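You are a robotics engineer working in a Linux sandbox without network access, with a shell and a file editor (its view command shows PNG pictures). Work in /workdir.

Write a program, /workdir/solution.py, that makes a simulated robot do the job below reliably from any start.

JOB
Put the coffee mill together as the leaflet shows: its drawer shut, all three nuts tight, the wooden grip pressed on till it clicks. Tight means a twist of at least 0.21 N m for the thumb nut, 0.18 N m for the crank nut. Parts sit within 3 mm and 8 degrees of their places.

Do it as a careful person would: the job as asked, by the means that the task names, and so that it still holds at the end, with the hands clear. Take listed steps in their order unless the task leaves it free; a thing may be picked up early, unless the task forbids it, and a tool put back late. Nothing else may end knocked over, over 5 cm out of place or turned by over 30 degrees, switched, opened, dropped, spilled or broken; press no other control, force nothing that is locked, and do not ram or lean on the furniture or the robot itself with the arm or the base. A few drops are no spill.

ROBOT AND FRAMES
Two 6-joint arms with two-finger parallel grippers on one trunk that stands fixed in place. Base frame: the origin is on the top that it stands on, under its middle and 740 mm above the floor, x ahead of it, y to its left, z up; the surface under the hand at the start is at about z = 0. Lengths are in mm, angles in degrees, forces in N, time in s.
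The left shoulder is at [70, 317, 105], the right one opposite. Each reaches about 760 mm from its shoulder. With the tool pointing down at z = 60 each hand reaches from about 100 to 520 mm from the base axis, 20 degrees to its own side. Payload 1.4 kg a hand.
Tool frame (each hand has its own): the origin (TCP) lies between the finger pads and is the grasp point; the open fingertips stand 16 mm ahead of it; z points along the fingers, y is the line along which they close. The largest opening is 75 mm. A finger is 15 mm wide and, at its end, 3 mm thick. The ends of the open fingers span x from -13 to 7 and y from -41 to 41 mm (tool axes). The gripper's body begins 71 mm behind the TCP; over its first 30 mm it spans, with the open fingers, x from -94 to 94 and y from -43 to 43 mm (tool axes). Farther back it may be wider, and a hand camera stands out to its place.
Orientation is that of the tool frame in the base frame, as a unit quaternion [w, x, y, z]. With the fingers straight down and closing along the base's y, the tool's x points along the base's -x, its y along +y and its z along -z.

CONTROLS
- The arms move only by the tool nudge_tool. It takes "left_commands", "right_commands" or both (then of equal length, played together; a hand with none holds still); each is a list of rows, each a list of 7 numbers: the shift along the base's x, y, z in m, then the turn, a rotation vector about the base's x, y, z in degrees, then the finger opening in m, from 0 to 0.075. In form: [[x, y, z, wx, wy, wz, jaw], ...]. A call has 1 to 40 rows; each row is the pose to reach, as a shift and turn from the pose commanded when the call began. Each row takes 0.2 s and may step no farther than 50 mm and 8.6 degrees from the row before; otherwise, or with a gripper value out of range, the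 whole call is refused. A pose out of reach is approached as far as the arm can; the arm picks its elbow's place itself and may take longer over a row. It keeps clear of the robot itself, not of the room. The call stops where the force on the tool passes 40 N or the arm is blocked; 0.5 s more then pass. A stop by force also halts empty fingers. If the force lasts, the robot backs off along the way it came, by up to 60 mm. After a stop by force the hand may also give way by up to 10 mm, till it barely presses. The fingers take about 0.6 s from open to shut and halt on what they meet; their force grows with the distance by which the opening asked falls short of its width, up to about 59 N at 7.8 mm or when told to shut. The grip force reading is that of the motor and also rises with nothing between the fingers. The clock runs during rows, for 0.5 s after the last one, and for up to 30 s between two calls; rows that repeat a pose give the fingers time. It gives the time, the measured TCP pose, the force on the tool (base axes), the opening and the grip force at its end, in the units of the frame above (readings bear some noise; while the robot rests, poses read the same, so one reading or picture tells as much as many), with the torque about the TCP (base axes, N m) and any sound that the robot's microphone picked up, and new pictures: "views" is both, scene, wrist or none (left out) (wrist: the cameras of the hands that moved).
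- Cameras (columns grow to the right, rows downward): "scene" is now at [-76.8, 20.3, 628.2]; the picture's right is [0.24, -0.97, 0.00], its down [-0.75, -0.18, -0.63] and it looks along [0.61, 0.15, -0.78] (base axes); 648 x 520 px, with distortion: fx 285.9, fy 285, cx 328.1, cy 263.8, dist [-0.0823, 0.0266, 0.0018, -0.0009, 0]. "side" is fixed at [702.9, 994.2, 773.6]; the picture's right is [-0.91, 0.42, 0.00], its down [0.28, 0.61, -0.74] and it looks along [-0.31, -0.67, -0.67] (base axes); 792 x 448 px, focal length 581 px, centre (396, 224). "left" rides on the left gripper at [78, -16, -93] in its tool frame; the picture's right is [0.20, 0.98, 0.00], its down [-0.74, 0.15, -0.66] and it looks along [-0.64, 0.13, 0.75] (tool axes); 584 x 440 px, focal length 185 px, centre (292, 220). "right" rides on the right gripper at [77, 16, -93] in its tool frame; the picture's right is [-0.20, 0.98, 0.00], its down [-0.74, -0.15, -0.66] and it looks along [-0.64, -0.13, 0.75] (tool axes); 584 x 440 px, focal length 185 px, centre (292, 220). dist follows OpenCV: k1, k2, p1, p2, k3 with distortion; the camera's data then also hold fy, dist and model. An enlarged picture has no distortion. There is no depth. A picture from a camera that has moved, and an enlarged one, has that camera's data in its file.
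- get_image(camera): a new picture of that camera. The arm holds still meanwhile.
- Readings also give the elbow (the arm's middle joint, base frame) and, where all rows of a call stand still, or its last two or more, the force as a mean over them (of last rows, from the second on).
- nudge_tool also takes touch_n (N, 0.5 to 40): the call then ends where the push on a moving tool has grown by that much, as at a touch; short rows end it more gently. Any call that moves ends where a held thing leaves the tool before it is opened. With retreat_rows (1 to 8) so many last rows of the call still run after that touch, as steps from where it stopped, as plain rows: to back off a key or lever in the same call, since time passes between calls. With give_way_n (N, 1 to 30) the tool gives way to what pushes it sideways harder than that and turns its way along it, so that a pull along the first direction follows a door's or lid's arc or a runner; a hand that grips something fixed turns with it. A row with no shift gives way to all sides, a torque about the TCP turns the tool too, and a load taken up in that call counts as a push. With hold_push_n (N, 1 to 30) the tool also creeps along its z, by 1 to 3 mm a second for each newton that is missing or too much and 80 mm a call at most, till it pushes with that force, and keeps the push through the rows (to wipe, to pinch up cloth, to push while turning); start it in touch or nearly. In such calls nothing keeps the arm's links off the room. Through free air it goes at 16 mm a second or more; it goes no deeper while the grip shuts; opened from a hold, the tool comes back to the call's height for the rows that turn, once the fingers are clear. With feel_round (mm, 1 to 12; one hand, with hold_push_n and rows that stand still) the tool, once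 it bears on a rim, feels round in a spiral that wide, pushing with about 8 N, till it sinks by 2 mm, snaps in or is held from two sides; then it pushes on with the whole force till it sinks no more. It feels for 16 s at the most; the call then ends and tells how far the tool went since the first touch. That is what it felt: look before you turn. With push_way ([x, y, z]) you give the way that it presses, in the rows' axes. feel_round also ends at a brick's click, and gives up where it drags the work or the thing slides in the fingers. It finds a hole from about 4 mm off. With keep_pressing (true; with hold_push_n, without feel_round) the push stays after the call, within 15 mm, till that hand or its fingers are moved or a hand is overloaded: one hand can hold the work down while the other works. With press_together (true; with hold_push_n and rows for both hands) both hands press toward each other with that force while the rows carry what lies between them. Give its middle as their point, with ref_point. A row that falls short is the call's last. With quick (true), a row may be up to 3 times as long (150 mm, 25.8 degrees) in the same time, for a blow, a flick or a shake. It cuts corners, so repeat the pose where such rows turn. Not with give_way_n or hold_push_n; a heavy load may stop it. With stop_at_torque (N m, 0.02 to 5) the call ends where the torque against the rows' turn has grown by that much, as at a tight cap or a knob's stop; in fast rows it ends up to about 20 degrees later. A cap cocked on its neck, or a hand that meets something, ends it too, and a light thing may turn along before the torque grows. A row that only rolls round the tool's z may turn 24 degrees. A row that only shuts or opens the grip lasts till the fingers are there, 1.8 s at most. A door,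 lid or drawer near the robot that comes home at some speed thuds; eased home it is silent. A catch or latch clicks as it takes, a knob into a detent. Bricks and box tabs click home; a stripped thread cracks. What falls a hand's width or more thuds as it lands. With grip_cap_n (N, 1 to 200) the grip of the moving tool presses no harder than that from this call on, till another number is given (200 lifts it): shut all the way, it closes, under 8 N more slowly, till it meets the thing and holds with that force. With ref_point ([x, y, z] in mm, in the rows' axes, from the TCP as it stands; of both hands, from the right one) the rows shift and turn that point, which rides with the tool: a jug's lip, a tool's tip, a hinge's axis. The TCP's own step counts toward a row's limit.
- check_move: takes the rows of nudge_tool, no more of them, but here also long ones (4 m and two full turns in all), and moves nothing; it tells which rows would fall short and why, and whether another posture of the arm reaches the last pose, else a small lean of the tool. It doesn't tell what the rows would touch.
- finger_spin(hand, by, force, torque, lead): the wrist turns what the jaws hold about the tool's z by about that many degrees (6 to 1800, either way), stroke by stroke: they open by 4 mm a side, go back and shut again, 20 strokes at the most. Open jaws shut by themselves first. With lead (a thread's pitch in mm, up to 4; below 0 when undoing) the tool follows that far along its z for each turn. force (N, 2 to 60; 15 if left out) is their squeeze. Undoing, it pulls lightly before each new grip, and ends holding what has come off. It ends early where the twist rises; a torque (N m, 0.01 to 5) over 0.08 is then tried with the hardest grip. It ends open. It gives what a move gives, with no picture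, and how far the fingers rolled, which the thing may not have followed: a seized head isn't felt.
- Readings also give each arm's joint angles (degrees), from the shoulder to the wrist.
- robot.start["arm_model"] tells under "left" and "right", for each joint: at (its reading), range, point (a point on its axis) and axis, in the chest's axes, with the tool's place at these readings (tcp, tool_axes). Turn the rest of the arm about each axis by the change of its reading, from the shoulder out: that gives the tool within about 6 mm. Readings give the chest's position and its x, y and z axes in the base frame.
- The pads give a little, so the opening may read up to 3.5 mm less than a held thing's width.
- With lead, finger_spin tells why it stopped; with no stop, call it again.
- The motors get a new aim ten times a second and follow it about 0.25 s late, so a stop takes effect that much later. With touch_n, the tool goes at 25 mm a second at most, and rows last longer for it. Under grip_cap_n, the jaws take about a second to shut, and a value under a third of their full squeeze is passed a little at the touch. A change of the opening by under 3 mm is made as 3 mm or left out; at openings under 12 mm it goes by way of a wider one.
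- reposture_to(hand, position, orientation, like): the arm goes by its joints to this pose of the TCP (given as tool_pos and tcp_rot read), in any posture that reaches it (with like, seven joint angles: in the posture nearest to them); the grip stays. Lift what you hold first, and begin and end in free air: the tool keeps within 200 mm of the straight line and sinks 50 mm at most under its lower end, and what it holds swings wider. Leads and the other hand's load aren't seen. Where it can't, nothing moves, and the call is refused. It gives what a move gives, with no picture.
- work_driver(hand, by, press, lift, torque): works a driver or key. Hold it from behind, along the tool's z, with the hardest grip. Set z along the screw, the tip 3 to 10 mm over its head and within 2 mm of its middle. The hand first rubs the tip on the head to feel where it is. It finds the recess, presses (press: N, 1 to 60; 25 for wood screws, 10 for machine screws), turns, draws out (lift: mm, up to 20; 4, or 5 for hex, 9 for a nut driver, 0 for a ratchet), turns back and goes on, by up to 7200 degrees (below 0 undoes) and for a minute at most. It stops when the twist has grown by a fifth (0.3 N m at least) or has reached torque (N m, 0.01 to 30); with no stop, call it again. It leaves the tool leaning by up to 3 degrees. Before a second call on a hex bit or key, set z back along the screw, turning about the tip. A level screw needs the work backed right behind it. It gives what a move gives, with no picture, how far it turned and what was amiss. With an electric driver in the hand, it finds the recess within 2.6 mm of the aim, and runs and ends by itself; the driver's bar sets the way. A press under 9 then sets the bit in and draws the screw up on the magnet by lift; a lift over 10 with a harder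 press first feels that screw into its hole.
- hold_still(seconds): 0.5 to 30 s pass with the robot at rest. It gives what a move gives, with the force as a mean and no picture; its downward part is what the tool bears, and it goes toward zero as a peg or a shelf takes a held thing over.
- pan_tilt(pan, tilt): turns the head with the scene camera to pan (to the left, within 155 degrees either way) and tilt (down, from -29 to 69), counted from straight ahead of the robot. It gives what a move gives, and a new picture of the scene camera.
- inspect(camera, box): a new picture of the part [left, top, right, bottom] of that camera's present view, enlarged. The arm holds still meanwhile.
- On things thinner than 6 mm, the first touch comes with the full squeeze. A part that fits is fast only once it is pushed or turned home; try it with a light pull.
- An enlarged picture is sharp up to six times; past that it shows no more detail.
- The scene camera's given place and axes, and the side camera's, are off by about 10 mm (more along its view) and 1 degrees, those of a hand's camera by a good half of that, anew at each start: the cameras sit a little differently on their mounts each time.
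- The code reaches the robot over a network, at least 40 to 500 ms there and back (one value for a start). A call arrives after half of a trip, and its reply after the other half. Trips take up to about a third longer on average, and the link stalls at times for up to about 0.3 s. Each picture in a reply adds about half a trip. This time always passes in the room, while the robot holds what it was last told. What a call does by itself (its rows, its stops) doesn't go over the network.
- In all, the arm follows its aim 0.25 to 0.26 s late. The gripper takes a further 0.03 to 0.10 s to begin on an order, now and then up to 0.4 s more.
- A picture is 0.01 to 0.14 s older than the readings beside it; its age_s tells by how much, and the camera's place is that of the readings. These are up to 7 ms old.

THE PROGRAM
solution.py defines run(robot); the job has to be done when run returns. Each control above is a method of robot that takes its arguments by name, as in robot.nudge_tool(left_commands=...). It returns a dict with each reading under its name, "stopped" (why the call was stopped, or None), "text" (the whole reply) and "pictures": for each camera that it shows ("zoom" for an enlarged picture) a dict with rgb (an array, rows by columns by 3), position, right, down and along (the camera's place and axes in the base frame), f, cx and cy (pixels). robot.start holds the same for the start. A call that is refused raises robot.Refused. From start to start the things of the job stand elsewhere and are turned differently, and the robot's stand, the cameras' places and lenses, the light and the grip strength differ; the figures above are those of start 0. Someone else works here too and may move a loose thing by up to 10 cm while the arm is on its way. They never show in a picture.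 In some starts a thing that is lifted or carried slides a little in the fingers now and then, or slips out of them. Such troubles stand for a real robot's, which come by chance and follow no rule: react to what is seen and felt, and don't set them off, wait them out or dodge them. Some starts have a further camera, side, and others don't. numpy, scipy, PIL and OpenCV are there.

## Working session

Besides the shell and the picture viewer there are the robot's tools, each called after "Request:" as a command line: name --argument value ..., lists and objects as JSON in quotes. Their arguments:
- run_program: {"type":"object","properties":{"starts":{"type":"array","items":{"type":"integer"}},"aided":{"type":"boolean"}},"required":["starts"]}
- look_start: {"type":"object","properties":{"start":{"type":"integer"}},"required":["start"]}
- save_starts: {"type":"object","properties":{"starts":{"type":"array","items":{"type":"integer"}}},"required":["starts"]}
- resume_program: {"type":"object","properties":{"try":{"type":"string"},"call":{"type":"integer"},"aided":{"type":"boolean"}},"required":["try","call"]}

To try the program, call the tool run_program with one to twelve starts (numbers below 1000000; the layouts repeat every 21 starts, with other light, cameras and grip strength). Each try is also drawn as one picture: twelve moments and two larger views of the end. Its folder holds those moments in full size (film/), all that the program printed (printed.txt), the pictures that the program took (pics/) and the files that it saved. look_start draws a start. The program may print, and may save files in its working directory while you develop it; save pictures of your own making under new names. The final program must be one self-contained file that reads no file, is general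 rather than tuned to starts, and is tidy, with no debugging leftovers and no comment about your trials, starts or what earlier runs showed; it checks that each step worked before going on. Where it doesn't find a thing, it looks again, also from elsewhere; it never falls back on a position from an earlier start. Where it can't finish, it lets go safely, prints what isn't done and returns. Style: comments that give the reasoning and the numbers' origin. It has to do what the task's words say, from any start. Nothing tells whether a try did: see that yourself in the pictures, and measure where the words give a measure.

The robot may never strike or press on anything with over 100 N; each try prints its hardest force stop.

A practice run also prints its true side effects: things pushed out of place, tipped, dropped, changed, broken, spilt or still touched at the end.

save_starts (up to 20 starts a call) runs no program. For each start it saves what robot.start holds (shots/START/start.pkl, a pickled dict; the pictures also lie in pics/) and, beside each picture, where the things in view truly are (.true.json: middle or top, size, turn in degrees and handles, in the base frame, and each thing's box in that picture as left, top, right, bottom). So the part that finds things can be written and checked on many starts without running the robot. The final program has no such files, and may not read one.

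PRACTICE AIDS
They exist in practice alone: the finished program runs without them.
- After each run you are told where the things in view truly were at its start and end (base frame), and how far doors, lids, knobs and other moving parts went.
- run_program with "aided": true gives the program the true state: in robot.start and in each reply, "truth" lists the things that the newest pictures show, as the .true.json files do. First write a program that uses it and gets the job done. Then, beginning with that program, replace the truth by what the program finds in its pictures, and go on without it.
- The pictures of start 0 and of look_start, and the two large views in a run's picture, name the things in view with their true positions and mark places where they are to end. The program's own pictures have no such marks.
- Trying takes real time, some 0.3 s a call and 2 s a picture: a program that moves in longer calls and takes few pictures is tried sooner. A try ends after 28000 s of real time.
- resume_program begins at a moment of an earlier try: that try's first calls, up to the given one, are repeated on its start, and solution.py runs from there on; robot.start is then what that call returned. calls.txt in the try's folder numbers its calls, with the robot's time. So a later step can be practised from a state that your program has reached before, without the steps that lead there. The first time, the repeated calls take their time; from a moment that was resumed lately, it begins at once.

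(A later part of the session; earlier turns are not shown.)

```bash
cd /workdir; cat src/m_mill.py
```

```text
# --------------------------------------------------------------------------------------
# Putting the mill together. Each step may be begun again after any trouble.
# --------------------------------------------------------------------------------------

class Thread:
    """A nut runs down freely for about `turns` turns. It is then tightened to `torque` N m."""

    def __init__(self, pitch, turns, torque):
        self.pitch, self.turns, self.torque = pitch, turns, torque


# Over 0.55 N m a thumb nut would turn the case. The crank nut takes up to 0.25 just to level the crank.
THREADS = {THUMB_NUT: Thread(1.25, 6.1, 0.30), CRANK_NUT: Thread(1.0, 6.4, 0.33)}


class Mill(Hands):
    def seated(self, kind, stud=None):
        """The part of this kind that is on the mill, or on that stud; else None."""
        return next((thing for thing in self.things if thing.kind is kind and thing.seat is not None
                     and (stud is None or thing.seat[0, 3] * stud > 0)), None)

    @property
    def crank(self):
        """The way that the crank points, in the case's frame."""
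        return yaw_of(self.the(CRANK).seat)

    def feel_in(self, arm, P):
        """Lower the held part to where it is let go; P is its pose when seated. The wrist is too soft
        to slide a part about, so it is dabbed down where the hole most likely is, and each miss rules
        out what lies around. Gives P as it was felt."""
        kind, fitting = arm.held.kind, FITTINGS[arm.held.kind]
        ticks = np.arange(-20, 21) * 0.35
        grid = np.stack(np.meshgrid(ticks, ticks, 0, indexing="ij"), -1)[:, :, 0]
        offsets, higher = grid @ rz(heading(arm.T[:3, 1]) - 90).T, 0.0

        def tool(P, height):
            return shifted(P, (height + higher - fitting.seat) * Z) @ inv(arm.hold)

        def height():
            return arm.held.T[2, 3] - P[2, 3] + fitting.seat - higher

        for gate in fitting.gates:
            # The pads leave less doubt across the fingers than along them.
            belief = (1 + ((grid / (4.5 if kind is SPINDLE else 3, 1.8, 1)) ** 2).sum(2)) ** -3
            floor = max(gate - 7, fitting.release)
            for dab, twist in enumerate(itertools.cycle(fitting.twists if gate == fitting.gates[-1] else (0,))):
                landed = offsets.reshape(-1, 3)[ndimage.gaussian_filter(belief, fitting.capture / 0.7).argmax()]
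                aim = shifted(P, landed) @ flat(0, 0, twist)
                if dab or gate == fitting.gates[0]:
                    # Coming from above, the joints have taken up their play before the last step.
                    arm.line(tool(aim, gate + 8), tool(aim, gate + 3), speed=40, rest=1)
                    self.settle(arm, tool(aim, gate + 3), max(0.5, fitting.capture / 2.5), 3)
                    landed = (arm.held.T - P)[:3, 3] * (1, 1, 0)
                if self.sink(arm, tool(aim, gate - 3)):
                    self.sink(arm, tool(aim, floor))
                self.check_grip(arm)
                if height() < floor + 2.2:
                    break
                if dab == 17:
                    raise Trouble(f"the {kind.name} doesn't go on")
                belief *= 1 - 0.85 * np.exp(-(((offsets - landed) ** 2).sum(2) / fitting.capture ** 2) ** 2)
                higher = min(higher + max(height() - gate, 0), 4)
                arm.line(tool(aim, gate + 5), speed=40)
            P = aim
        if floor > fitting.release:
            self.sink(arm, tool(P, fitting.release), 40)
        # A ring that binds in the fingers' hold runs down once it is let go; lifting it would pull the spindle out.
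        if height() > fitting.release + 3 and kind not in (WASHER, CONE, SLEEVE, GRIND_RING, LOCK_RING):
            raise Trouble(f"the {kind.name} sticks on its way")
        return P

    def rise(self, arm, by):
        arm.trim()
        while by > 5 and slack(arm.side, shifted(arm.aimed, by * Z)) < -3:
            by -= 3
        arm.line(shifted(arm.aimed, max(by, 1) * Z), speed=70, rest=1)

    def put_on(self, kind, find_ways):
        """Fetch a part, put it on and open the fingers. Gives the way in which that was done."""
        way, fitting = self.fetch(kind, find_ways), FITTINGS[kind]
        arm = self.arms[way.side]
        self.travel(arm, shifted(self.bearings.case() @ way.goal, (fitting.hover - fitting.seat) * Z) @ inv(arm.hold))
        arm.trim()
        self.check_hold(arm)
        if not self.find_case(arm.side):
            self.find_case("scene")
        P = self.bearings.case() @ way.goal
        if kind is SPINDLE:
            self.sight_tilt(arm)
        top = self.sight_spindle(arm.side) if kind in (CRANK, CRANK_NUT) else None
        if top is not None:
            P = pose(top + (fitting.seat - SPINDLE_TOP) * Z, P[:3, :3])
        if kind is GRIP:
            self.sight_crank(arm.side)
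            P = pose(apply(self.the(CRANK).T, (CRANK_THROW, 0, 10)), P[:3, :3])
        try:
            P = inv(self.bearings.case()) @ self.feel_in(arm, P)
        except Trouble:
            # It may sit otherwise in the fingers than it seems to. As no way has this grasp, it is put down and taken anew.
            arm.grasp, arm.held.tumbled = Grasp(arm.grasp.width, inv(arm.hold)), True
            self.rise(arm, fitting.hover - arm.held.T[2, 3])
            raise
        # A nut rests where its thread begins, and the grip where it begins to bind.
        self.let_go(arm, shifted(P, (fitting.release - fitting.seat) * Z) if kind in (*THREADS, GRIP) else pose(way.goal[:3, 3], P[:3, :3]))
        return way

    def fit(self, kind, find_ways=None):
        """Put on a part that needs no fastening, and see that it has got to its seat."""
        fitting = FITTINGS[kind]
        if not self.seated(kind):
            arm = self.arms[self.put_on(kind, find_ways or (lambda: self.fitting_ways(kind, self.bearings.case()))).side]
            self.rise(arm, fitting.hover - fitting.release)
            self.check_seat(self.seated(kind), arm)

    def check_seat(self, thing, arm):
        """See a part on its seat. Unseen it may just be hidden, unless it turns up on the table."""
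        if self.sight_seated(thing, arm.side, (1, 1, 2), (1, 1, 2)):
            return
        self.park(arm)
        if self.sight_seated(thing, "scene", (1, 1, 2), (1, 1, 2)):
            return
        thing.unsure = True
        self.search("scene", (thing.kind,), toppled=True)
        for other in [other for other in self.things if other.faint and other.loose]:
            self.confirm(other)
        thing.unsure = thing.kind not in self.missing()
        if thing.unsure:
            self.things.remove(thing)
            raise Trouble(f"the {thing.kind.name} has fallen off")

    def fit_crank(self):
        """Of the four ways in which it fits the spindle's square, the leaflet's is liked best,
        provided that the nut and the grip can then be put on."""
        C, first = self.bearings.case(), yaw_of(self.the(SPINDLE).seat)
        spans = {crank: self.crank_span(C, crank) for crank in wrap(first + np.arange(0, 360, 90))}
        worth = {crank: span / 4 + (span >= 50) * (100 + 100 * (abs(crank) < 45)) for crank, span in spans.items()}

        def find_ways():
            ways = []
            for crank, bonus in worth.items():
                for way in self.fitting_ways(CRANK, self.bearings.case(), [seat_of(CRANK, crank)]):
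                    way.score += bonus
                    ways.append(way)
            return ranked(ways)

        self.fit(CRANK, find_ways)

    def set_crank(self, seat):
        grip = self.seated(GRIP)
        if grip:
            grip.seat = seat @ inv(self.the(CRANK).seat) @ grip.seat
        self.the(CRANK).seat = seat

    def sight_crank(self, name):
        """It turns freely, and droops by some 4 degrees until its nut is tight."""
        for turn in (5, 20):
            fit = self.sight_seated(self.the(CRANK), name, 1.0, (2, 2, turn))
            if fit:
                self.set_crank(inv(self.bearings.case()) @ fit.T)
                return True
        return False

    def reach_crank(self, way):
        """Bring the open fingers around the crank's pin or grip. Gives the arm."""
        arm, point, self.under_way = self.arms[way.side], way.grasp.tool[:3, 3], way
        T = way.goal @ way.grasp.tool
        self.travel(arm, T @ pose((0, 0, -40)), max(way.grasp.opening, 34))
        self.sight_crank(arm.side)
        moved = apply(self.the(CRANK).T, point) - T[:3, 3]
        if norm(moved) > 18:
            raise Trouble("the crank has turned")
        self.come_in(arm, shifted(T, moved), shifted(T, moved) @ pose((0, 0, -25)))
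        return arm

    def leave_crank(self, arm, opening):
        arm.grip(max(opening, 34))
        arm.line(arm.aimed @ pose((0, 0, -35)), speed=70, rest=1)
        arm.trim()

    def swing_crank(self, goals, before):
        """Turn the crank till it points the nearest of these ways."""
        for _ in range(8):
            turns = sorted((wrap(goal - self.crank) for goal in goals), key=abs)
            if abs(turns[0]) < 4:
                return
            grasps = KNOB_GRASPS if self.seated(GRIP) else PIN_GRASPS
            way = next(filter(None, (self.swing_way(self.crank, turn, grasps, before) for turn in turns)), None)
            if way is None:
                break
            self.begin(way)
            arm = self.reach_crank(way)
            self.close_on(arm, way.grasp, CRANK.name, arm.aimed @ pose((0, 0, -35)))
            droop = (arm.aimed - way.goal @ way.grasp.tool)[2, 3] * Z
            try:
                arm.line(*(shifted(T, droop) for T in way.extra), speed=70, rest=1)
                self.set_crank(flat(0, 0, way.turn) @ self.the(CRANK).seat)
            finally:
                self.leave_crank(arm, way.grasp.opening)
            self.sight_crank(arm.side)
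        raise Trouble("the crank can't be turned to where it is wanted")

    def square_up(self, arm, way):
        """Bring the held pin to where it should be, which also stands the spindle upright."""
        C = self.bearings.case()
        seat = seat_of(CRANK, yaw_of(inv(C) @ way.goal))
        T = shifted(arm.aimed, (C @ seat @ way.grasp.tool - arm.aimed)[:3, 3] * (1, 1, 0))
        arm.line(T, speed=20, rest=1)
        self.set_crank(seat)

    def screw(self, nut, way, helper=None):
        """Turn a nut clockwise, stroke by stroke, till it is tight. The open fingers are around it."""
        arm, thread, fitting = self.arms[way.side], THREADS[nut.kind], FITTINGS[nut.kind]
        width, end = way.grasp.width, way.extra / 2
        P, angle, stalled = pose(nut.T[:3, 3], (self.bearings.case() @ way.goal)[:3, :3]), 0.0, False

        def arc(first, last, step):
            # The hand sinks with the thread, and bears down by up to 0.7 mm more so that the thread takes.
            turns = np.linspace(first, last, math.ceil(abs(last - first) / step) + 1)
            return [arm.command_for(P @ flat(0, 0, turn, (turn - end) / way.extra * (sinking + 0.7)) @ way.grasp.tool) for turn in turns]

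        limit = nut.turned + 360 * (thread.turns + 3)
        while nut.turned < limit:
            sinking = min(thread.pitch * way.extra / 360, P[2, 3] - fitting.seat)
            arm.play([arm.aim] * 2 + arc(angle, end, 17)[1:] + arc(end, end, 1), width + 9, quick=True)
            arm.trim(0.7)
            back, jaws = arc(end, end, 1) * 3, [width + 9, width - 9, width - 9]
            if nut.turned + way.extra < 360 * (thread.turns - 0.8):
                forth, tight = arc(end, -end, 15)[1:], False
                arm.play(back + forth, jaws + [width - 9] * len(forth), quick=True)
            else:
                # A stop comes 0.25 s late, in which the torque grows by 0.016 N m a degree; so these strokes are slow.
                arm.play(back, jaws, quick=True)
                tight = bool(arm.play(arc(end, end - 36, 3)[1:] if stalled else arc(end, -end, 7)[1:], stop_at_torque=thread.torque)["stopped"])
            if abs(arm.gap - width + 1) > 3.5:
                raise Trouble(f"the fingers lost the {nut.kind.name}")
            angle = yaw_of(inv(P) @ arm.T @ inv(way.grasp.tool))
            nut.turned += end - angle
            self.stroked(nut, arm, helper, tight, angle)
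            # It is tight when a fresh grip can't take it any farther either.
            if tight and stalled:
                return
            stalled = tight
            # Where the nut has drawn the hand, there its axis lies.
            P = shifted(P, 0.4 * (arm.T - arm.aimed)[:3, 3] * (1, 1, 0) - sinking * (end - angle) / way.extra * Z)
            nut.seat[2, 3] = P[2, 3]
            # The nut levels the crank, which lifts its pin; the other hand goes along.
            if helper and abs((helper.T - helper.aimed)[2, 3]) > 1.2:
                helper.play([shifted(helper.aim, (helper.T - helper.aimed)[2, 3] * Z)])
        raise Trouble(f"the {nut.kind.name} doesn't get tight")

    def stroked(self, *a):
        pass

    def fasten(self, kind, find_ways, stud=None):
        """Put a nut on and tighten it."""
        def middle():
            return pose(self.seated(kind, stud).T[:3, 3], (self.bearings.case() @ way.goal)[:3, :3]) @ way.grasp.tool

        if self.seated(kind, stud):
            way = best(find_ways())
            if way is None or way.blockers:
                raise Trouble(f"no hand can turn the {kind.name}")
            arm, T = self.begin(way), middle()
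            self.travel(arm, shifted(T, 22 * Z), way.grasp.opening)
            self.come_in(arm, T, shifted(T, 12 * Z))
        else:
            way = self.put_on(kind, find_ways)
        arm, nut, helper = self.arms[way.side], self.seated(kind, stud), None
        try:
            if way.helper:
                helper = self.reach_crank(way.helper)
                self.close_on(helper, way.helper.grasp, CRANK.name, helper.aimed @ pose((0, 0, -35)))
                self.square_up(helper, way.helper)
                nut.seat[:2, 3] = 0
            self.under_way = way
            self.screw(nut, way, helper)
            nut.seat[2, 3] = FITTINGS[kind].seat
        finally:
            arm.trim()
            arm.grip(way.grasp.width + 10)
            arm.line(middle(), speed=200)
            self.rise(arm, 24)
            if helper and helper.jaw == 0:
                self.leave_crank(helper, 34)
            self.check_seat(nut, arm)

    def fasten_thumb_nut(self, stud):
        self.fasten(THUMB_NUT, lambda: self.thumb_nut_ways(self.bearings.case(), stud), stud)

    def turn_crank_till(self, suits, before):
        """Swing the crank, unless it points a way that suits already."""
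        if not suits(self.crank):
            nearest = sorted(self.crank + np.arange(-165, 181, 15), key=lambda crank: abs(crank - self.crank))
            # A way suits only with 15 degrees to spare, since the swing isn't exact.
            goals = list(itertools.islice((crank for crank in nearest if suits(crank) and suits(crank + 15 * np.sign(crank - self.crank))), 1))
            if goals:
                self.swing_crank([goals[0] + 7 * np.sign(goals[0] - self.crank)], before)

    def fasten_crank_nut(self):
        def find_ways(crank=None):
            # The nut's twist takes the crank some 2 degrees along, in spite of the hand that holds it.
            square = self.crank - wrap(self.crank - 2, 90)
            cranks = [crank] if crank is not None else [square] * (abs(square - self.crank) < 10) + [self.crank]
            return next(filter(None, (self.crank_nut_ways(self.bearings.case(), crank) for crank in cranks)), [])

        self.sight_crank("scene")
        if not any(arm.held for arm in self.arms.values()):
            self.turn_crank_till(find_ways, CRANK_NUT)
        self.fasten(CRANK_NUT, find_ways)

    def fit_grip(self):
        """The soft wrist can't press it on, so the jaws squeeze it down against the crank's underside."""
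        self.sight_crank("scene")
        if not self.seated(GRIP):
            if not any(arm.held for arm in self.arms.values()):
                self.turn_crank_till(lambda crank: self.grip_ways(self.bearings.case(), crank), GRIP)
            arm = self.arms[self.put_on(GRIP, lambda: self.grip_ways(self.bearings.case(), self.crank)).side]
            self.rise(arm, 30)
        way = best(self.crank_grasp_ways(self.bearings.case(), self.crank, SQUEEZES, None))
        if way is None:
            raise Trouble("no hand can press the grip on")
        self.begin(way)
        arm = self.reach_crank(way)
        try:
            clicked = re.search("click|snap", arm.play([arm.aim] * 5, 0)["text"])
            height = arm.gap
        finally:
            self.leave_crank(arm, 75)
        if not clicked and abs(height - way.grasp.width + 1) > 1.5:
            raise Trouble("the grip doesn't click home")
        self.the(GRIP).seat = seat_of(GRIP, self.crank)

    def insert_drawer(self):
        """Its back end is set on the plinth's ledge, which is level with the opening's floor, and pushed in."""
        if self.seated(DRAWER):
            return
        way = self.fetch(DRAWER, lambda: self.drawer_ways(self.bearings.case()))
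        arm = self.arms[way.side]

        def tool(aside, out, up):
            return self.bearings.case() @ DRAWER_SEAT @ pose((aside, -out, up)) @ inv(arm.hold)

        self.travel(arm, tool(0, 104, 30))
        arm.trim()
        self.check_hold(arm)
        if not self.find_case(arm.side):
            self.find_case("scene")
        # It may hang a little askew in the fingers, so the ledge is felt for.
        arm.line(tool(0, 104, 6), speed=40)
        self.sink(arm, tool(0, 104, -2))
        ledge = arm.held.T[2, 3] - DRAWER_SEAT[2, 3]
        # The opening leaves 2.8 mm on either side, and 4.6 above.
        for aside, up in ((0, 2), (2.5, 2), (-2.5, 2), (0, 4.5), (0, -0.5), (5, 2), (-5, 2)):
            up += ledge
            arm.line(tool(aside, 104, up + 2), tool(aside, 104, up), speed=40, rest=1)
            self.settle(arm, tool(aside, 104, up), 0.9, 2)
            for out in (90, 82, way.extra):
                T = tool(aside, out, up if out > 80 else max(up / 2, 0))
                arm.line(T, speed=35, rest=1)
                if abs((T - arm.T)[:3, 3] @ self.bearings.case()[:3, 1]) > 4.5:
                    break
            else:
                self.check_grip(arm)
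                # More than half out, it tips over the plinth's edge till its back end meets the opening's top.
                self.let_go(arm, turned(DRAWER_SEAT @ pose((0, -way.extra, 0)), 4.5 * (way.extra > 50) * X, vec(0, -79.7, 14)))
                arm.line(backed_off(arm.aimed, 35), speed=70, rest=1)
                arm.trim()
                return
            arm.line(tool(aside, 104, up + 1), speed=40)
        self.rise(arm, 30)
        raise Trouble("the drawer doesn't go in")

    def sight_drawer(self, *names):
        """Measure how far it stands out, with the first of these cameras that sees both it and the case."""
        drawer = self.the(DRAWER)
        for name in filter(self.find_case, names):
            for out in (4, 18):
                fit = self.sight_seated(drawer, name, (2, out, 1.2), (2, 0.3, 1.5))
                if fit:
                    drawer.seat = inv(self.bearings.case()) @ fit.T
                    return True
        return False

    @property
    def drawer_out(self):
        return (DRAWER_SEAT - self.the(DRAWER).seat)[1, 3]

    def shut_drawer(self):
        drawer = self.the(DRAWER)
        way = best(self.shutting_ways(self.bearings.case(), self.drawer_out))
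        if way is None:
            raise Trouble("no hand can shut the drawer")
        for _ in range(4):
            if way.blockers:
                self.clear(way)
                way.blockers = Judge(self).in_the_way(way.balls)[0]
        arm, grasp = self.begin(way), way.grasp
        # Shut fingers come down 5 mm before the knob.
        at_knob = pose((0, 0 if grasp.width else -5, 0)) @ grasp.tool
        self.travel(arm, backed_off(drawer.T @ at_knob, 35), grasp.opening)
        self.sight_drawer(arm.side, "scene")
        T, out = pose(apply(drawer.T, at_knob[:3, 3]), (self.bearings.case() @ at_knob)[:3, :3]), self.drawer_out
        self.come_in(arm, T, backed_off(T, 18))
        # It is lifted level first. 3 mm past its place takes up the joints' friction and doesn't yet move the case.
        level, near, home = (self.bearings.case() @ DRAWER_SEAT @ pose((0, -left, 1)) @ grasp.tool for left in (out, min(out, 6), -3))
        try:
            # A hard grip would wedge it in its opening, and push the case away.
            if grasp.width:
                self.close_on(arm, grasp, "drawer's knob", grip_cap_n=14)
            arm.line(level, near, speed=40)
            arm.line(home, speed=15, rest=2)
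            drawer.seat = DRAWER_SEAT
        finally:
            arm.grip(grasp.opening, grip_cap_n=200)
            arm.line(backed_off(shifted(arm.T, -3 * self.bearings.case()[:3, 1]), 35), speed=60, rest=1)
        # Unseen, it counts as shut only if it was nearly so before this push.
        if self.drawer_out > 1.8 if self.sight_drawer(arm.side, "scene") else out > 5:
            raise Trouble("the drawer isn't home")

    def check_drawer(self):
        self.park()
        if self.sight_drawer("scene") and self.drawer_out > 2.2:
            self.shut_drawer()

    def recover(self):
        """After a trouble: take fresh readings, give up for lost what has left the fingers, and see whether the case was nudged."""
        for arm in self.arms.values():
            arm.trim()
            arm.play([arm.aim])
            if arm.held and arm.gap < arm.grasp.width - 4.5:
                self.things.remove(arm.held)
                arm.held = None
                self.robot.hold_still(seconds=5)        # round parts roll on for some seconds
        if any(thing.seat is not None for thing in self.things):
            self.find_case("scene")

    def insist(self, step, *arguments):
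        """Try a step up to ten times; a move that the controller turned down counts a third.
        A way that went wrong is liked less after that."""
        troubles = bars = 0
        for arm in self.arms.values():
            arm.barred = []
        while True:
            self.under_way = None
            try:
                if troubles:
                    self.recover()
                if step != self.survey:
                    self.check_things()
                while True:
                    try:
                        return step(*arguments)
                    except Barred as bar:
                        self.troubled(bar)
                        bars += 1
                        if bars > 100:
                            raise
            except Exception as trouble:        # a fit or a plan may also fail numerically, and work from the next picture
                print(f"Trouble: {trouble}")
                self.troubled(trouble)
                turned_down = "meet the robot" in str(trouble) and not isinstance(trouble, Barred)
                troubles += 1 / 3 if turned_down else 1
                if troubles >= 10:
                    raise
                if self.under_way:
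                    self.shunned.append((self.under_way.side, self.under_way.tool, math.inf if self.under_way.tight and turned_down else 6))

    def troubled(self, trouble):
        pass

    def steps(self):
        def mill(span, cranks=(0,)):
            return lambda C: self.suits_mill(C, span, cranks)

        def both(C):
            return self.suits_drawer(C) and mill(70)(C)

        # A slide isn't exact, so it aims at something to spare. The leaflet has the crank over the right-hand thumb nut.
        other_cranks = (0, 90, 180, 270)
        return [("find the parts", self.survey),
                ("make way for the drawer", self.place_case, (both, self.suits_drawer)),
                ("put the drawer in", self.insert_drawer),
                ("shut the drawer", self.shut_drawer),
                ("bring the case within reach", self.place_case, (mill(70), mill(50)), (mill(70, other_cranks), mill(50, other_cranks))),
                *((f"put the {kind.name} on", self.fit, kind) for kind in (BURR, SPINDLE, WASHER, CONE, SLEEVE, HOPPER)),
                ("tighten the first thumb nut", self.fasten_thumb_nut, -STUD_OUT),
                ("tighten the second thumb nut", self.fasten_thumb_nut, STUD_OUT),
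                *((f"put the {kind.name} on", self.fit, kind) for kind in (COVER, GRIND_RING, LOCK_RING)),
                ("put the crank arm on", self.fit_crank),
                ("tighten the crank nut", self.fasten_crank_nut),
                ("press the wooden grip on", self.fit_grip),
                ("see that the drawer is still shut", self.check_drawer)]

    def stand_clear(self):
        """Put down whatever is held, and draw both hands back."""
        for arm in self.arms.values():
            try:
                self.recover()
                if arm.held:
                    self.put_away(arm)
                self.park(arm)
            except Exception as trouble:
                print(f"The {arm.side} hand couldn't be cleared: {trouble}")


def run(robot):
    mill = Mill(robot)
    steps = mill.steps()
    try:
        while steps:
            mill.insist(*steps[0][1:])
            print("Done:", steps.pop(0)[0])
    except Exception:
        print("Not done:", "; ".join(step[0] for step in steps))
    mill.stand_clear()
```

```bash
cd /workdir; ./lg 056_start203 "STEP 18" | head -120; cat src/x_dev.py
```

```text
STEP 18 press the wooden grip on #907 1536s cpu 78 real 3080
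 sight_seated v213 #909 crank arm scene 1.0 2.0 2.0 5.0 => fit(0.67 n433 s1.8 [ 0.3 -1.2 -1.2 0.7 -0.8 -6.7]) 
 > take_thing #909 1536s cpu 79 wooden grip way(left lean 75 w24 score 14 extra blk [])
 sight_loose v214 #912 wooden grip left => fit(0.71 n592 s3.1 [-1.8 -5.5 -3.1 1.3 0.1 1.1]) 
 sight_held v215 #917 left => fit(0.50 n547 s3.2 [-0.1 -0.2 -3.8 4.7 0.1 0.1]) 
 sight_held v216 #919 left => fit(0.47 n311 s0.3 [-0. 0. -0.1 0.1 0.1 -0. ]) 
 sight_case v217 #920 left 0.5 => None 
 sight_case v218 #921 left 0.5 => None 
 sight_case v219 #922 left 0.6 => None 
 sight_seated v221 #924 crank arm left 1.0 2.0 2.0 5.0 => fit(0.86 n471 s1.8 [-1.6 0.4 1.7 -0.2 1.3 0.5]) 
 > feel_in #924 1560s cpu 82 left
 sink #927 False [ 71.1 -4.9 209.3] -> [ 71.5 -3. 207.7] short 4.2 F [0.6, -1.0, 2.6]
 sink #931 False [ 71.4 -6.2 210.6] -> [ 71.3 -5.2 208.2] short 3.3 F [1.5, -0.9, 2.2]
 sink #936 False [ 71.4 -3.8 210.8] -> [ 72.1 -1.9 208. ] short 2.6 F [-1.3, 0.5, 2.6]
 sink #939 False [ 71. -7.4 210.5] -> [ 71.7 -5.4 208.3] short 3.0 F [-0.1, 0.8, 2.4]
 sink #942 False [ 70. -6.1 211.9] -> [ 70.7 -4.4 208.4] short 2.9 F [-0.5, 0.9, 2.1]
 sink #945 False [ 72.4 -4.7 211.3] -> [ 73. -2.3 208.3] short 2.8 F [0.2, -1.3, 2.6]
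 sink #948 False [ 70.2 -3.3 211.1] -> [ 70.7 -2. 208.2] short 2.7 F [1.5, -3.7, 3.9]
 sink #952 False [ 72.4 -6.5 211.6] -> [ 72.1 -6. 208.2] short 2.7 F [0.5, -1.8, 2.7]
 sink #955 False [ 71.9 -2. 211.2] -> [ 72.2 -0.8 208.3] short 2.8 F [-0.1, -1.1, 2.7]
 !! #964 1617s nudge_tool None ["left joints allow a turn about the tool's z of: [120.0, -110.0]", 'heard: thud']
 > reach_crank #966 1622s cpu 83 way(right lean 90 w48 score 16 extra blk [])
 sight_seated v222 #968 crank arm right 1.0 2.0 2.0 5.0 => fit(0.76 n300 s2.5 [ 2.4 1.5 -0.1 0.6 -1.4 7.1]) 
 TROUBLE #973 1635s the grip doesn't click home ['fit_grip']
 sight_seated v225 #978 crank arm scene 1.0 2.0 2.0 5.0 => fit(0.80 n292 s1.7 [-0.1 -2. -1.9 -0.4 -0.6 -1. ]) 
 > reach_crank #978 1636s cpu 83 way(right lean 90 w48 score 16 extra blk [])
 sight_seated v226 #981 crank arm right 1.0 2.0 2.0 5.0 => fit(0.74 n267 s1.8 [ 0.4 1. 2.1 0.8 1.4 -1. ]) 
 TROUBLE #986 1657s the grip doesn't click home ['fit_grip']
 sight_seated v229 #991 crank arm scene 1.0 2.0 2.0 5.0 => fit(0.75 n199 s1.7 [-1. -1. -1.7 0.9 -2. 1.8]) 
 > reach_crank #992 1665s cpu 84 way(left lean 90 w48 score 16 extra blk [])
 sight_seated v230 #994 crank arm left 1.0 2.0 2.0 5.0 => fit(0.89 n447 s2.8 [-2.2 2. -1. -1.4 3.2 -1.7]) 
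 TROUBLE #999 1678s the grip doesn't click home ['fit_grip']
 sight_seated v233 #1004 crank arm scene 1.0 2.0 2.0 5.0 => fit(0.73 n146 s2.8 [ 2.1 -1.8 1.2 2.4 -3.6 1.3]) 
 > reach_crank #1005 1688s cpu 85 way(right lean 90 w48 score 15 extra blk [])
 sight_seated v234 #1007 crank arm right 1.0 2.0 2.0 5.0 => fit(0.85 n291 s2.3 [ 1.7 -0.4 2.5 -1.7 1. 0.4]) 
 TROUBLE #1012 1702s the grip doesn't click home ['fit_grip']
 sight_seated v237 #1017 crank arm scene 1.0 2.0 2.0 5.0 => fit(0.77 n278 s2.6 [-1.7 -0.7 -3.3 -2.1 1. -3.6]) 
 > reach_crank #1017 1704s cpu 85 way(right lean 90 w48 score 15 extra blk [])
 sight_seated v238 #1019 crank arm right 1.0 2.0 2.0 5.0 => fit(0.77 n304 s1.9 [0.2 1.4 2.1 1.7 0.6 0.3]) 
 TROUBLE #1024 1721s the grip doesn't click home ['fit_grip']
 sight_seated v241 #1029 crank arm scene 1.0 2.0 2.0 5.0 => fit(0.77 n252 s1.8 [-0.4 -1.4 -2. -1.8 -0.6 -1.6]) 
 > reach_crank #1029 1722s cpu 86 way(right lean 90 w48 score 15 extra blk [])
 sight_seated v242 #1031 crank arm right 1.0 2.0 2.0 5.0 => fit(0.88 n415 s2.0 [-0.1 2. 2.1 0.9 -0.7 0.3]) 
 TROUBLE #1036 1736s the grip doesn't click home ['fit_grip']
 sight_seated v245 #1041 crank arm scene 1.0 2.0 2.0 5.0 => fit(0.79 n271 s1.2 [ 0.4 -1.2 -1.3 -0.2 -0.2 0.3]) 
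 > reach_crank #1041 1738s cpu 87 way(right lean 90 w48 score 14 extra blk [])
 sight_seated v246 #1043 crank arm right 1.0 2.0 2.0 5.0 => fit(0.79 n284 s1.9 [ 1.9 1.2 1.8 0.4 0.2 -0.3]) 
 TROUBLE #1048 1754s the grip doesn't click home ['fit_grip']
 sight_seated v249 #1053 crank arm scene 1.0 2.0 2.0 5.0 => fit(0.80 n268 s2.3 [-1.4 -1.6 -3.1 -1. 0.3 -0.5]) 
 > reach_crank #1053 1756s cpu 87 way(right lean 90 w48 score 15 extra blk [])
 sight_seated v250 #1055 crank arm right 1.0 2.0 2.0 5.0 => fit(0.71 n187 s2.3 [ 0.8 2.3 2.3 1.2 -0. 0.1]) 
 TROUBLE #1060 1769s the grip doesn't click home ['fit_grip']
 sight_seated v253 #1065 crank arm scene 1.0 2.0 2.0 5.0 => fit(0.80 n274 s1.6 [-0.5 -1.7 -1.9 -0.4 -0.7 0.4]) 
 > reach_crank #1065 1771s cpu 88 way(right lean 90 w48 score 14 extra blk [])
 sight_seated v254 #1067 crank arm right 1.0 2.0 2.0 5.0 => fit(0.77 n326 s2.0 [-1.1 1.1 2.3 0.6 1.4 -0.8]) 
 TROUBLE #1072 1788s the grip doesn't click home ['fit_grip']
 sight_seated v257 #1077 crank arm scene 1.0 2.0 2.0 5.0 => fit(0.80 n262 s1.4 [ 0.2 -1. -1.6 -0.8 -1.3 0.5]) 
 > reach_crank #1077 1790s cpu 89 way(right lean 90 w48 score 14 extra blk [])
 sight_seated v258 #1079 crank arm right 1.0 2.0 2.0 5.0 => fit(0.82 n328 s2.3 [ 2.3 -0.7 2.5 0.5 0.3 0. ]) 
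 TROUBLE #1084 1806s the grip doesn't click home ['fit_grip']
FAILED #1084 1806s the grip doesn't click home
FINISHED #1091 1816s rss 194 cpu 89 real 3526



# ---- development only ----
import pickle, os, traceback
np.set_printoptions(precision=1,suppress=True,linewidth=220)
_LOG=open('log.txt','a')
_CALLS=open('replies.txt','a')
def log(*a):
    print(*a,file=_LOG,flush=True)
def truth_things(t):
    t=t['things'] if isinstance(t,dict) else t
    out={}
    for x in t: out[x['name']+('2' if x['name'] in out else '')]=x
    return out
TRUTH={}; _T0=time.time()
class Spy:
    def __init__(s,robot):
        s._r=robot; s.start=robot.start; s.Refused=robot.Refused; s.n=0; s.calls=0; s.clock=0; s.truth=robot.start.get('truth'); s.last=robot.start
        if s.truth: TRUTH.update(truth_things(s.truth))
    def __getattr__(s,name):
        f=getattr(s._r,name)
        def call(**k):
            r=f(**k); s.calls+=1; s.clock=r.get('clock',s.clock)
            if 'left_tool_pos' in r: s.last=r
            if r.get('truth'): s.truth=r['truth']; TRUTH.update(truth_things(s.truth))
            extra=[l for l in r['text'].split('\n') if not l.startswith(('left_','right_','chest','clock','head pan','truth'))] if name not in('inspect','get_image') else []
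            side='left' if 'left_commands' in k else 'right' if 'right_commands' in k else None
            print('#%d %.1f [%.0f] %s'%(s.calls,s.clock,time.time()-_T0,name),[len(v) if isinstance(v,list) else v for v in k.values()],[l[:400] for l in extra],
                  side and name!='check_move' and (side,r[side+'_tool_pos'],r[side+'_force'],r[side+'_finger_gap'],r[side+'_grasp_force'],r[side+'_joint angles']),file=_CALLS,flush=True)
            if r.get('stopped') or name!='check_move' and any(w in r['text'] for w in ('sound','heard','click','thud','crack','reach')): log('   !! #%d %.0fs %s'%(s.calls,s.clock,name),r.get('stopped'),[e[:200] for e in extra])
            return r
        return call
_look=Rig.look
def _look2(self,name,points=None,around=0.0):
    v=_look(self,name,points,around); s=self.robot; v.n=s.n
    d=dict(f=v.f,cx=v.centre[0]+.5,cy=v.centre[1]+.5,camera=v.camera,name=name,given=v.given,x=self.bearings.x.copy(),P=self.bearings.P.astype(np.float32),mounts=self.bearings.mounts,truth=s.truth,call=s.calls,
           q={k:a.q for k,a in self.arms.items()},gap={k:a.gap for k,a in self.arms.items()},T={k:a.T for k,a in self.arms.items()},
           things=[(t.kind.name,t.T) for t in getattr(self,'things',[])],
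           png=cv2.imencode('.jpg',v.rgb[...,::-1],[cv2.IMWRITE_JPEG_QUALITY,97])[1])
    pickle.dump(d,open('v%03d.pkl'%s.n,'wb')); s.n+=1
    return v
Rig.look=_look2
NAMES={'mill case':(CASE,(0,8)),'grounds drawer':(DRAWER,(0,-33.5)),'outer burr':(BURR,(0,0)),'steel spindle':(SPINDLE,(0,0)),'thrust washer':(WASHER,(0,0)),'cone burr':(CONE,(0,0)),'spindle sleeve':(SLEEVE,(0,0)),'red hopper':(HOPPER,(0,0)),'hopper cover':(COVER,(0,0)),'notched grind ring':(GRIND_RING,(0,0)),'lock ring':(LOCK_RING,(0,0)),'crank arm':(CRANK,(-34.5,0)),'thumb nut':(THUMB_NUT,(0,0)),'thumb nut2':(THUMB_NUT,(0,0)),'crank nut':(CRANK_NUT,(0,0)),'wooden crank grip':(GRIP,(0,0))}
def true_pose(n,t=None):
    t=t or TRUTH[n]; k,off=NAMES[n]
    return flat(*t['centre'][:2],t['yaw'],t['foot_top_z'][0])@pose((*off,0))
def truth_of(b,thing):
    """the true pose of a thing in the true case's frame, from the newest picture"""
    c=[(norm(vec(*x['centre'])-thing.middle),x) for x in b.robot.truth or [] if x['name'] in NAMES and NAMES[x['name']][0] is thing.kind]
    if not c or 'mill case' not in TRUTH: return ''
    x=min(c,key=lambda c:c[0])[1]; T=inv(true_pose('mill case'))@true_pose(x['name'],x)
    return 'TRUE %s yaw %.0f tilt %s'%(T[:3,3],yaw_of(T),x['tilt'])
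def _d(x):
    if isinstance(x,Thing): return x.kind.name
    if isinstance(x,Kind): return x.name
    if isinstance(x,Arm): return x.side
    if isinstance(x,Way): return 'way(%s lean %.0f w%.0f score %.0f extra %s blk %s)'%(x.side,math.degrees(math.acos(np.clip(-x.grasp.tool[2,2],-1,1))),x.grasp.width,x.score,x.extra if np.isscalar(x.extra) else '',[t.kind.name for t in x.blockers])
    if isinstance(x,Fit): return 'fit(%.2f n%d s%.1f %s)'%(x.cover,x.count,x.strain,x.step)
    if isinstance(x,np.ndarray) and x.size==3: return str(x)
    if isinstance(x,tuple): return ' '.join(map(_d,x)).strip()
    if isinstance(x,(str,bool,type(None))): return str(x)
    if isinstance(x,(int,float)): return '%.1f'%x
    return ''
def _at(b): return '#%d %.0fs'%(b.robot.calls,b.robot.clock)
def _after(cls,name):
    f=getattr(cls,name)
    def w(self,*a,**k):
        r=f(self,*a,**k); t=next((x for x in a if isinstance(x,Thing)),None) or next((x.held for x in a if isinstance(x,Arm)),None)
        log('      %s v%d #%d'%(name,self.robot.n-1,self.robot.calls),_d(a),'=>',_d(r),truth_of(self,t) if t and name in('sight_seated','sight_tilt') else ''); return r
    setattr(cls,name,w)
def _before(cls,name):
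    f=getattr(cls,name)
    def w(self,*a,**k):
        log('  >',name,_at(self),'cpu %.0f'%time.process_time(),_d(a)); return f(self,*a,**k)
    setattr(cls,name,w)
for _n in ('sight_case','sight_fingers','sight_loose','sight_seated','sight_held','sight_tilt','sight_spindle'): _after(Bench,_n)
for _n in ('take_thing','put_down','rake','slide_case','clear','put_away','find_all','confirm','forget','reach_crank','screw','swing_crank','feel_in'): _before(Mill,_n)
_adopt=Survey.adopt
def _adopt2(self,t):
    _adopt(self,t); log('      FOUND',t.kind.name,t.middle,'%.0f'%yaw_of(t.T),'v%d'%(self.robot.n-1))
Survey.adopt=_adopt2
_sink=Hands.sink
def _sink2(self,arm,T,*a,**k):
    C=inv(self.bearings.case()); H=arm.hold if arm.held else np.eye(4); p0=(C@arm.T@H)[:3,3]; r=_sink(self,arm,T,*a,**k)
    log('        sink #%d'%self.robot.calls,r,p0,'->',(C@arm.T@H)[:3,3],'short %.1f'%(arm.T[2,3]-T[2,3]),'F',self.robot.last[arm.side+'_force']); return r
Hands.sink=_sink2
def _stroked(self,nut,arm,helper,tight,angle):
    k=self.k=getattr(self,'k',0)+1 if nut.turned>130 else 0
    if self.robot.truth and (tight or k%6==2): self.robot.get_image(camera='scene')
    log('        stroke',k,_at(self),'twist %.2f gap %.1f turned %.2f %s %.0f'%(self.robot.last[arm.side+'_torque'][2],arm.gap,nut.turned/360,'TIGHT' if tight else '',angle),'lag',(arm.aimed-arm.T)[:3,3],'%.1f'%rotvec(arm.aim@inv(arm.read))[2],'z %.1f'%nut.seat[2,3],helper and (helper.aimed-helper.T)[:3,3] if helper else '',truth_of(self,nut) if tight or k%6==2 else '')
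Mill.stroked=_stroked
def _troubled(self,t):
    log('  TROUBLE',_at(self),t,[f.name for f in traceback.extract_tb(t.__traceback__)][1:])
    if not isinstance(t,Trouble): log('CRASH',traceback.format_exc())
Mill.troubled=_troubled
def _shared():
    g=globals(); out={n:v for n,v in g.items() if isinstance(v,(Kind,type)) and n[0]!='_'}
    for k,gs in GRASPS.items(): out.update({'%s/%d'%(k.name,i):x for i,x in enumerate(gs+SHIFTS.get(k,[]))})
    return out
def dump(b,tag):
    b.take(b.robot.hold_still(seconds=0.5)); ids={id(v):n for n,v in _shared().items()}; ids[id(b.robot)]='robot'
    class P(pickle.Pickler):
        def persistent_id(s,o): return ids.get(id(o))
    lenses=b.lenses; b.lenses={n:{k:(v if k!='rgb' else np.broadcast_to(np.uint8(0),v.shape[:2]+(0,))) for k,v in l.items()} for n,l in lenses.items()}
    P(open('state_%s.pkl'%tag,'wb')).dump((b,TRUTH,b.robot.calls,b.robot.n)); b.lenses=lenses
def load_state(f,robot):
    sh=_shared(); sh['robot']=robot
    class U(pickle.Unpickler):
        def persistent_load(s,n): return sh[n]
    b,t,robot.calls,robot.n=U(open(f,'rb')).load(); TRUTH.update(t)
    b.__dict__.setdefault('refuted',[]); b.__dict__.setdefault('spindle_drawn',False)
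    for x in b.arms.values(): x.__dict__.setdefault('barred',[])
    for x in b.things: x.__dict__.setdefault('faint',False); x.__dict__.setdefault('tumbled',False); x.__dict__.setdefault('unsure',False)
    return b
def report(b):
    if not b.robot.truth: return
    b.robot.get_image(camera='scene')
    for t in b.things:
        if t.seat is not None: log('END',t.kind.name,truth_of(b,t))
def drive(b,first=0,last=99):
    steps=b.steps()
    try:
        for k,step in list(enumerate(steps))[first:last]:
            log('STEP',k,step[0],_at(b),'cpu %.0f'%time.process_time(),'real %.0f'%(time.time()-_T0)); b.insist(*step[1:]); dump(b,k+1); log('   state',k+1,'call',b.robot.calls)
        log('ALL DONE',_at(b))
    except Trouble as e: log('FAILED',_at(b),e); print('FAILED',e)
    except Exception: log('CRASH',_at(b),traceback.format_exc()); print('CRASH'); return
    b.stand_clear(); report(b); import resource; log('FINISHED',_at(b),'rss',resource.getrusage(resource.RUSAGE_SELF).ru_maxrss//1024,'cpu %.0f'%time.process_time(),'real %.0f'%(time.time()-_T0))
def run(robot):
    drive(Mill(Spy(robot)))
```

```bash
cd /workdir; cat src/l_hands.py
```

```text
# --------------------------------------------------------------------------------------
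# Taking, moving and putting down.
# --------------------------------------------------------------------------------------

class Hands(Planner):
    def __init__(self, robot):
        super().__init__(robot)
        self.under_way = None

    def begin(self, way):
        """Give the way's arm, with the other one out of its way."""
        arm, self.under_way = self.arms[way.side], way
        self.park(arm.other, avoid=way.balls)
        for T in way.tight:
            if not arm.may_reach(T, way.grasp.opening):
                self.shunned.append((way.side, T, math.inf))
                raise Barred("the arm would meet the robot")
        return arm

    def vet(self, way):
        """Find out whether a way is barred before anything is picked up for it."""
        if way.tight:
            self.begin(way)

    def settle(self, arm, T, within=0.45, tries=6):
        """The joints stick and stop some 0.5 mm off, at random; nudge them till the TCP is at T."""
        for _ in range(tries):
            if norm((T[:3, 3] - arm.T[:3, 3]) * (1, 1, 0.5)) < within:
                return
            arm.trim(0.7)
            arm.play([arm.command_for(T)] * 2)

    def sink(self, arm, T, speed=25):
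        """Lower the hand to T. Gives whether it got there: the joints' friction alone leaves it
        up to 1.2 mm short, and beyond that the arm bears on something with 3 N for each mm."""
        arm.line(T, speed=speed, rest=1)
        if 1.0 < arm.T[2, 3] - T[2, 3] < 2.0:
            arm.line(shifted(T, -1.5 * Z), speed=speed, rest=1)
        return arm.T[2, 3] - T[2, 3] < 1.0

    def come_in(self, arm, T, via):
        """The last of the way to a grasp, after the hand's droop has been made good."""
        arm.trim()
        barred = "would meet" in arm.line(via, T, speed=60, rest=1)["text"]
        # Friction alone leaves it up to 8 mm off, but then each nudge helps.
        before, off = 9.0, norm(arm.T[:3, 3] - T[:3, 3])
        while 0.9 < off < before - 1:
            self.settle(arm, T, 0.9, 1)
            before, off = off, norm(arm.T[:3, 3] - T[:3, 3])
        if off > 3.5:
            arm.line(via, speed=60)
            raise Trouble("the arm would meet the robot" if barred else "the fingers meet something")

    def close_on(self, arm, grasp, what, back=None, **options):
        """The pads give, so the opening reads about a millimetre under the width."""
        arm.grip(0, **options)
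        if abs(arm.gap - grasp.width + 1) > 3:
            arm.grip(grasp.opening)
            arm.line(backed_off(arm.aimed, 30) if back is None else back, speed=60)
            raise Trouble(f"the fingers missed the {what}")

    def approach(self, arm, thing, way, distance=40):
        """Come near a thing on the table and look at it. Gives the way's goal as the hand's camera has it."""
        self.travel(arm, backed_off(way.goal @ way.grasp.tool, distance), way.grasp.opening)
        before, seen = thing.T, self.sight_loose(thing, arm.side)
        if seen is None:
            self.forget(thing)
            raise Trouble(f"the {thing.kind.name} isn't where it was")
        T = levelled(thing.kind, seen[1].T, thing.T)
        thing.lying, thing.doubt = set_like(thing.kind, T, thing.T), 3.0
        distance, angle = apart(before, thing.lying)
        if distance > 20 + thing.kind.radius / 5 or angle > 15:
            raise Trouble(f"the {thing.kind.name} has been moved")
        return T @ inv(before) @ way.goal

    def take_thing(self, thing, way):
        arm, grasp = self.begin(way), way.grasp
        seen = self.approach(arm, thing, way)
        T = seen @ grasp.tool
        self.come_in(arm, T, backed_off(T, 20))
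        self.close_on(arm, grasp, thing.kind.name)
        # Closing, the pads have centred it between them.
        hold = inv(arm.T) @ seen
        arm.held, arm.grasp, thing.holder = thing, grasp, arm
        thing.tumbled, self.spindle_drawn = grasp.put is not None, self.spindle_drawn or thing.kind is SPINDLE
        arm.hold = shifted(hold, -(hold @ grasp.tool)[1, 3] * Y)
        arm.line(shifted(arm.aimed, 40 * Z) if thing.kind is SPINDLE else backed_off(arm.aimed, 32), speed=60, rest=1)
        arm.trim()
        self.check_hold(arm)

    @staticmethod
    def check_grip(arm):
        if arm.gap < arm.grasp.width - 4.5:
            raise Trouble(f"the {arm.held.kind.name} has slipped out")

    def check_hold(self, arm):
        """See that the thing is still in the fingers, and how."""
        self.check_grip(arm)
        return self.sight_held(arm) or self.sight_held(arm, slip=3)

    def let_go(self, arm, seat=None, more=10):
        thing = arm.held
        thing.seat, thing.holder, arm.held = seat, None, None
        arm.grip(min(75, arm.grasp.width + more))

    def put_down(self, way):
        arm = self.begin(way)
        thing = arm.held
        self.travel(arm, backed_off(way.goal @ inv(arm.hold), 30))
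        arm.trim()
        self.check_hold(arm)
        T = way.goal @ inv(arm.hold)
        arm.line(shifted(T, 5 * Z), speed=60)
        self.sink(arm, shifted(T, 0.5 * Z))
        thing.lying, thing.doubt = set_like(thing.kind, thing.T, landing(thing.kind, way.goal)), 3.0
        thing.tumbled |= bool(thing.kind.tips(way.goal)[0] > 1)
        self.let_go(arm, more=14)
        arm.line(backed_off(arm.aimed, 35), rest=1)
        arm.trim()
        if thing.tumbled:
            self.look_after(thing, arm)

    def look_after(self, thing, arm):
        """See where a thing has got to that was pushed, or left to tip."""
        thing.doubt = 10.0
        seen = self.sight_loose(thing, arm.side)
        if not seen:
            self.forget(thing)
            raise Trouble(f"the {thing.kind.name} was lost from sight")
        self.lay(thing, *seen)

    def rake(self, thing, way):
        """Draw or push a thing along the table, and see how far it has come."""
        arm = self.begin(way)
        T = self.approach(arm, thing, way, 30) @ way.grasp.tool
        arm.trim()
        arm.line(shifted(T, 8 * Z), speed=40, rest=1)
        self.settle(arm, shifted(T, 8 * Z), 0.7, 3)
        arm.line(T, speed=20, rest=1)
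        # The camera may be 3 mm off in height, so a fingertip that is over the thing goes on down till it is held up.
        hooked = gaps_to(thing.blocks(), np.array([(*apply(T, FINGER_TIP)[:2], 2, 0)])).min() < 0
        for _ in range(3):
            if hooked and arm.T[2, 3] - T[2, 3] < 3:
                T = shifted(T, -2 * Z)
                arm.line(T, speed=20, rest=1)
        arm.line(shifted(T, way.extra), speed=25)
        arm.line(backed_off(shifted(T, way.extra), 30), rest=1)
        thing.lying = shifted(thing.lying, way.extra / 2)
        thing.tumbled |= thing.kind in (CONE, SLEEVE)
        self.look_after(thing, arm)

    def clear(self, way, keep_out=None, depth=0):
        """Move the first loose thing out of a way."""
        if depth > 2:
            raise Trouble("too much is in the way")
        self.shift(way.blockers[0], (), way.balls if keep_out is None else np.vstack([way.balls, keep_out]), depth + 1)

    def shift(self, thing, wanted=(), keep_out=None, depth=0):
        """Make one move toward having a thing where a wanted way can take it, or else out of the way."""
        kind, judge = thing.kind, Judge(self, [thing])
        holds = judge.holds(kind, thing.T, moving_grasps(thing))
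        way = best(holds)
        if not way and not thing.toppled:
            way = min(norm(thing.middle - foot) for foot in ARM_FOOT.values()) > 560 and self.rake_way(thing)
            holds = [] if way else judge.holds(kind, thing.T, askew_grasps(kind))
        way = way or best(holds)
        slide = (not way or way.cramped and thing.slides) and best(self.slide_ways(thing))
        if slide and (not way or slide.leeway > way.leeway):
            way, holds = slide, []
        if way is None:
            raise Trouble(f"the {kind.name} is out of reach")
        if way.blockers:
            return self.clear(way, keep_out, depth)
        if not holds:
            return self.rake(thing, way)
        # The holds that leave it least tipped come first; a few of each arm's are enough to choose from.
        grades = {hold: kind.tips(hold.grasp.put)[0] // 12 if thing.toppled else 0 for hold in holds if not hold.blockers}
        for grade in sorted(set(grades.values())):
            few = [hold for side in SIDES for hold in [hold for hold in grades if hold.side == side and grades[hold] == grade][:4]]
            # Where one move can't do it, any other place and turn gives the next move a new chance.
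            plan = self.put_aside_way(thing, few, wanted, keep_out) or self.put_aside_way(thing, few, (), keep_out, 20 * bool(wanted))
            if plan:
                self.vet(plan[1])
                self.take_thing(thing, plan[0])
                return self.put_down(plan[1])
        raise Trouble(f"there is no room for the {kind.name}")

    def put_away(self, arm):
        """Put what the hand holds down on a free spot."""
        hold = Way(arm.side, Grasp(arm.grasp.width, inv(arm.hold)), None, 0, None, [])
        plan = self.put_aside_way(arm.held, [hold])
        if plan is None:
            raise Trouble(f"there is no room for the {arm.held.kind.name}")
        self.put_down(plan[1])

    def fetch(self, kind, find_ways):
        """Get a part into a hand such that one of the ways to put it on is open. Gives that way."""
        for _ in range(14):
            ways = find_ways()
            if not ways:
                raise Trouble(f"no hand can put the {kind.name} on")
            arm = next((arm for arm in self.arms.values() if arm.held), None)
            if arm:
                way = best(way for way in ways if way.side == arm.side and way.grasp is arm.grasp and arm.held.kind is kind)
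                if way:
                    self.begin(way)
                    return way
                self.put_away(arm)
            things = [thing for thing in self.things if thing.kind is kind and thing.seat is None]
            if ways[0].blockers and ways[0].blockers[0] not in things:
                self.clear(ways[0])
                continue
            # Putting it down and taking it anew is worth 12 points of a way's score.
            good = [way for way in ways if set(way.blockers) <= set(things) and (way.score > ways[0].score - 12 or kind is SPINDLE)]
            options = [(way.score + pick.score, thing, way, pick) for thing in things for judge in [Judge(self, [thing])]
                       for way in good for pick in judge.picks(kind, thing.T, way.side, way.grasp)[:1]]
            if options:
                _, thing, way, pick = max(options, key=lambda option: option[0])
                if not pick.blockers and not (pick.cramped and thing.slides):
                    self.vet(way)
                    self.take_thing(thing, pick)
                    self.begin(way)
                    return way
                if thing.in_block:
                    self.clear(pick)
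                    continue
            thing = min(things, key=lambda thing: norm(thing.middle - ARM_FOOT[ways[0].side]))
            if thing.in_block:
                raise Trouble("no hand reaches both the spindle and the case")
            self.shift(thing, [way for way in good if clears_table(kind.stances[0], way.grasp)][:6] or ways[:1])
        raise Trouble(f"the {kind.name} couldn't be brought to hand")

    def slide_case(self, way):
        """The case drags with some 12 N, which bends the soft wrist by 10 degrees. So it goes by short
        steps, each aimed past its goal by most of what the joints are lagging."""
        arm, grasp = self.begin(way), way.grasp
        self.travel(arm, shifted(self.bearings.case() @ grasp.tool, 35 * Z), grasp.opening)
        self.find_case(arm.side)
        T = self.bearings.case() @ grasp.tool
        self.come_in(arm, T, shifted(T, 15 * Z))
        self.close_on(arm, grasp, CASE.name)
        hold = inv(arm.T) @ self.bearings.case()
        try:
            for _ in range(70):
                now = arm.T @ hold
                now = flat(*now[:2, 3], yaw_of(now))
                self.bearings.forget_case(now, 6, 5)
                distance, angle = apart(now, way.goal)
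                if distance < 5 and angle < 3 or arm.gap < grasp.width - 6:
                    break
                wanted = solve_arm(arm.side, between(now, way.goal, min(1, 12 / (distance + 1e-6), 5 / (angle + 1e-6))) @ inv(hold))
                aimed = solve_arm(arm.side, arm.aim)
                if wanted is None or aimed is None:
                    break
                aim = forward(arm.side, aimed + 0.9 * (wanted - arm.true_q))
                arm.play([between(arm.aim, aim, share) for share in (1 / 3, 2 / 3, 1)], pressing=True)
        finally:
            arm.line(arm.T, rest=1)
            arm.grip(grasp.opening)
            arm.line(shifted(arm.aimed, 35 * Z), rest=1)
            arm.trim()
        if not self.find_case(arm.side):
            self.park(arm)
            if not self.find_case("scene"):
                raise Trouble("the case was lost from sight")

    def next_slide(self, needs):
        """`needs` pairs what a slide should aim at with what is enough, the best pair first.
        Gives the slide to make, or None if the case may stay."""
        for aim, enough in needs:
            if enough(self.bearings.case()):
                return None
            way = self.case_move(aim) or self.case_move(enough)
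            if way:
                return way
        raise Trouble("there is no place for the case at which the hands can work")

    def place_case(self, *needs):
        for _ in range(12):
            way = self.next_slide(needs)
            if way is None:
                return
            judge = Judge(self)
            for _ in range(12):
                way.blockers = judge.in_the_way(way.balls)[0]
                if not way.blockers:
                    self.slide_case(way)
                    break
                self.clear(way)
                judge = Judge(self)
        raise Trouble("the case couldn't be brought within reach")
```

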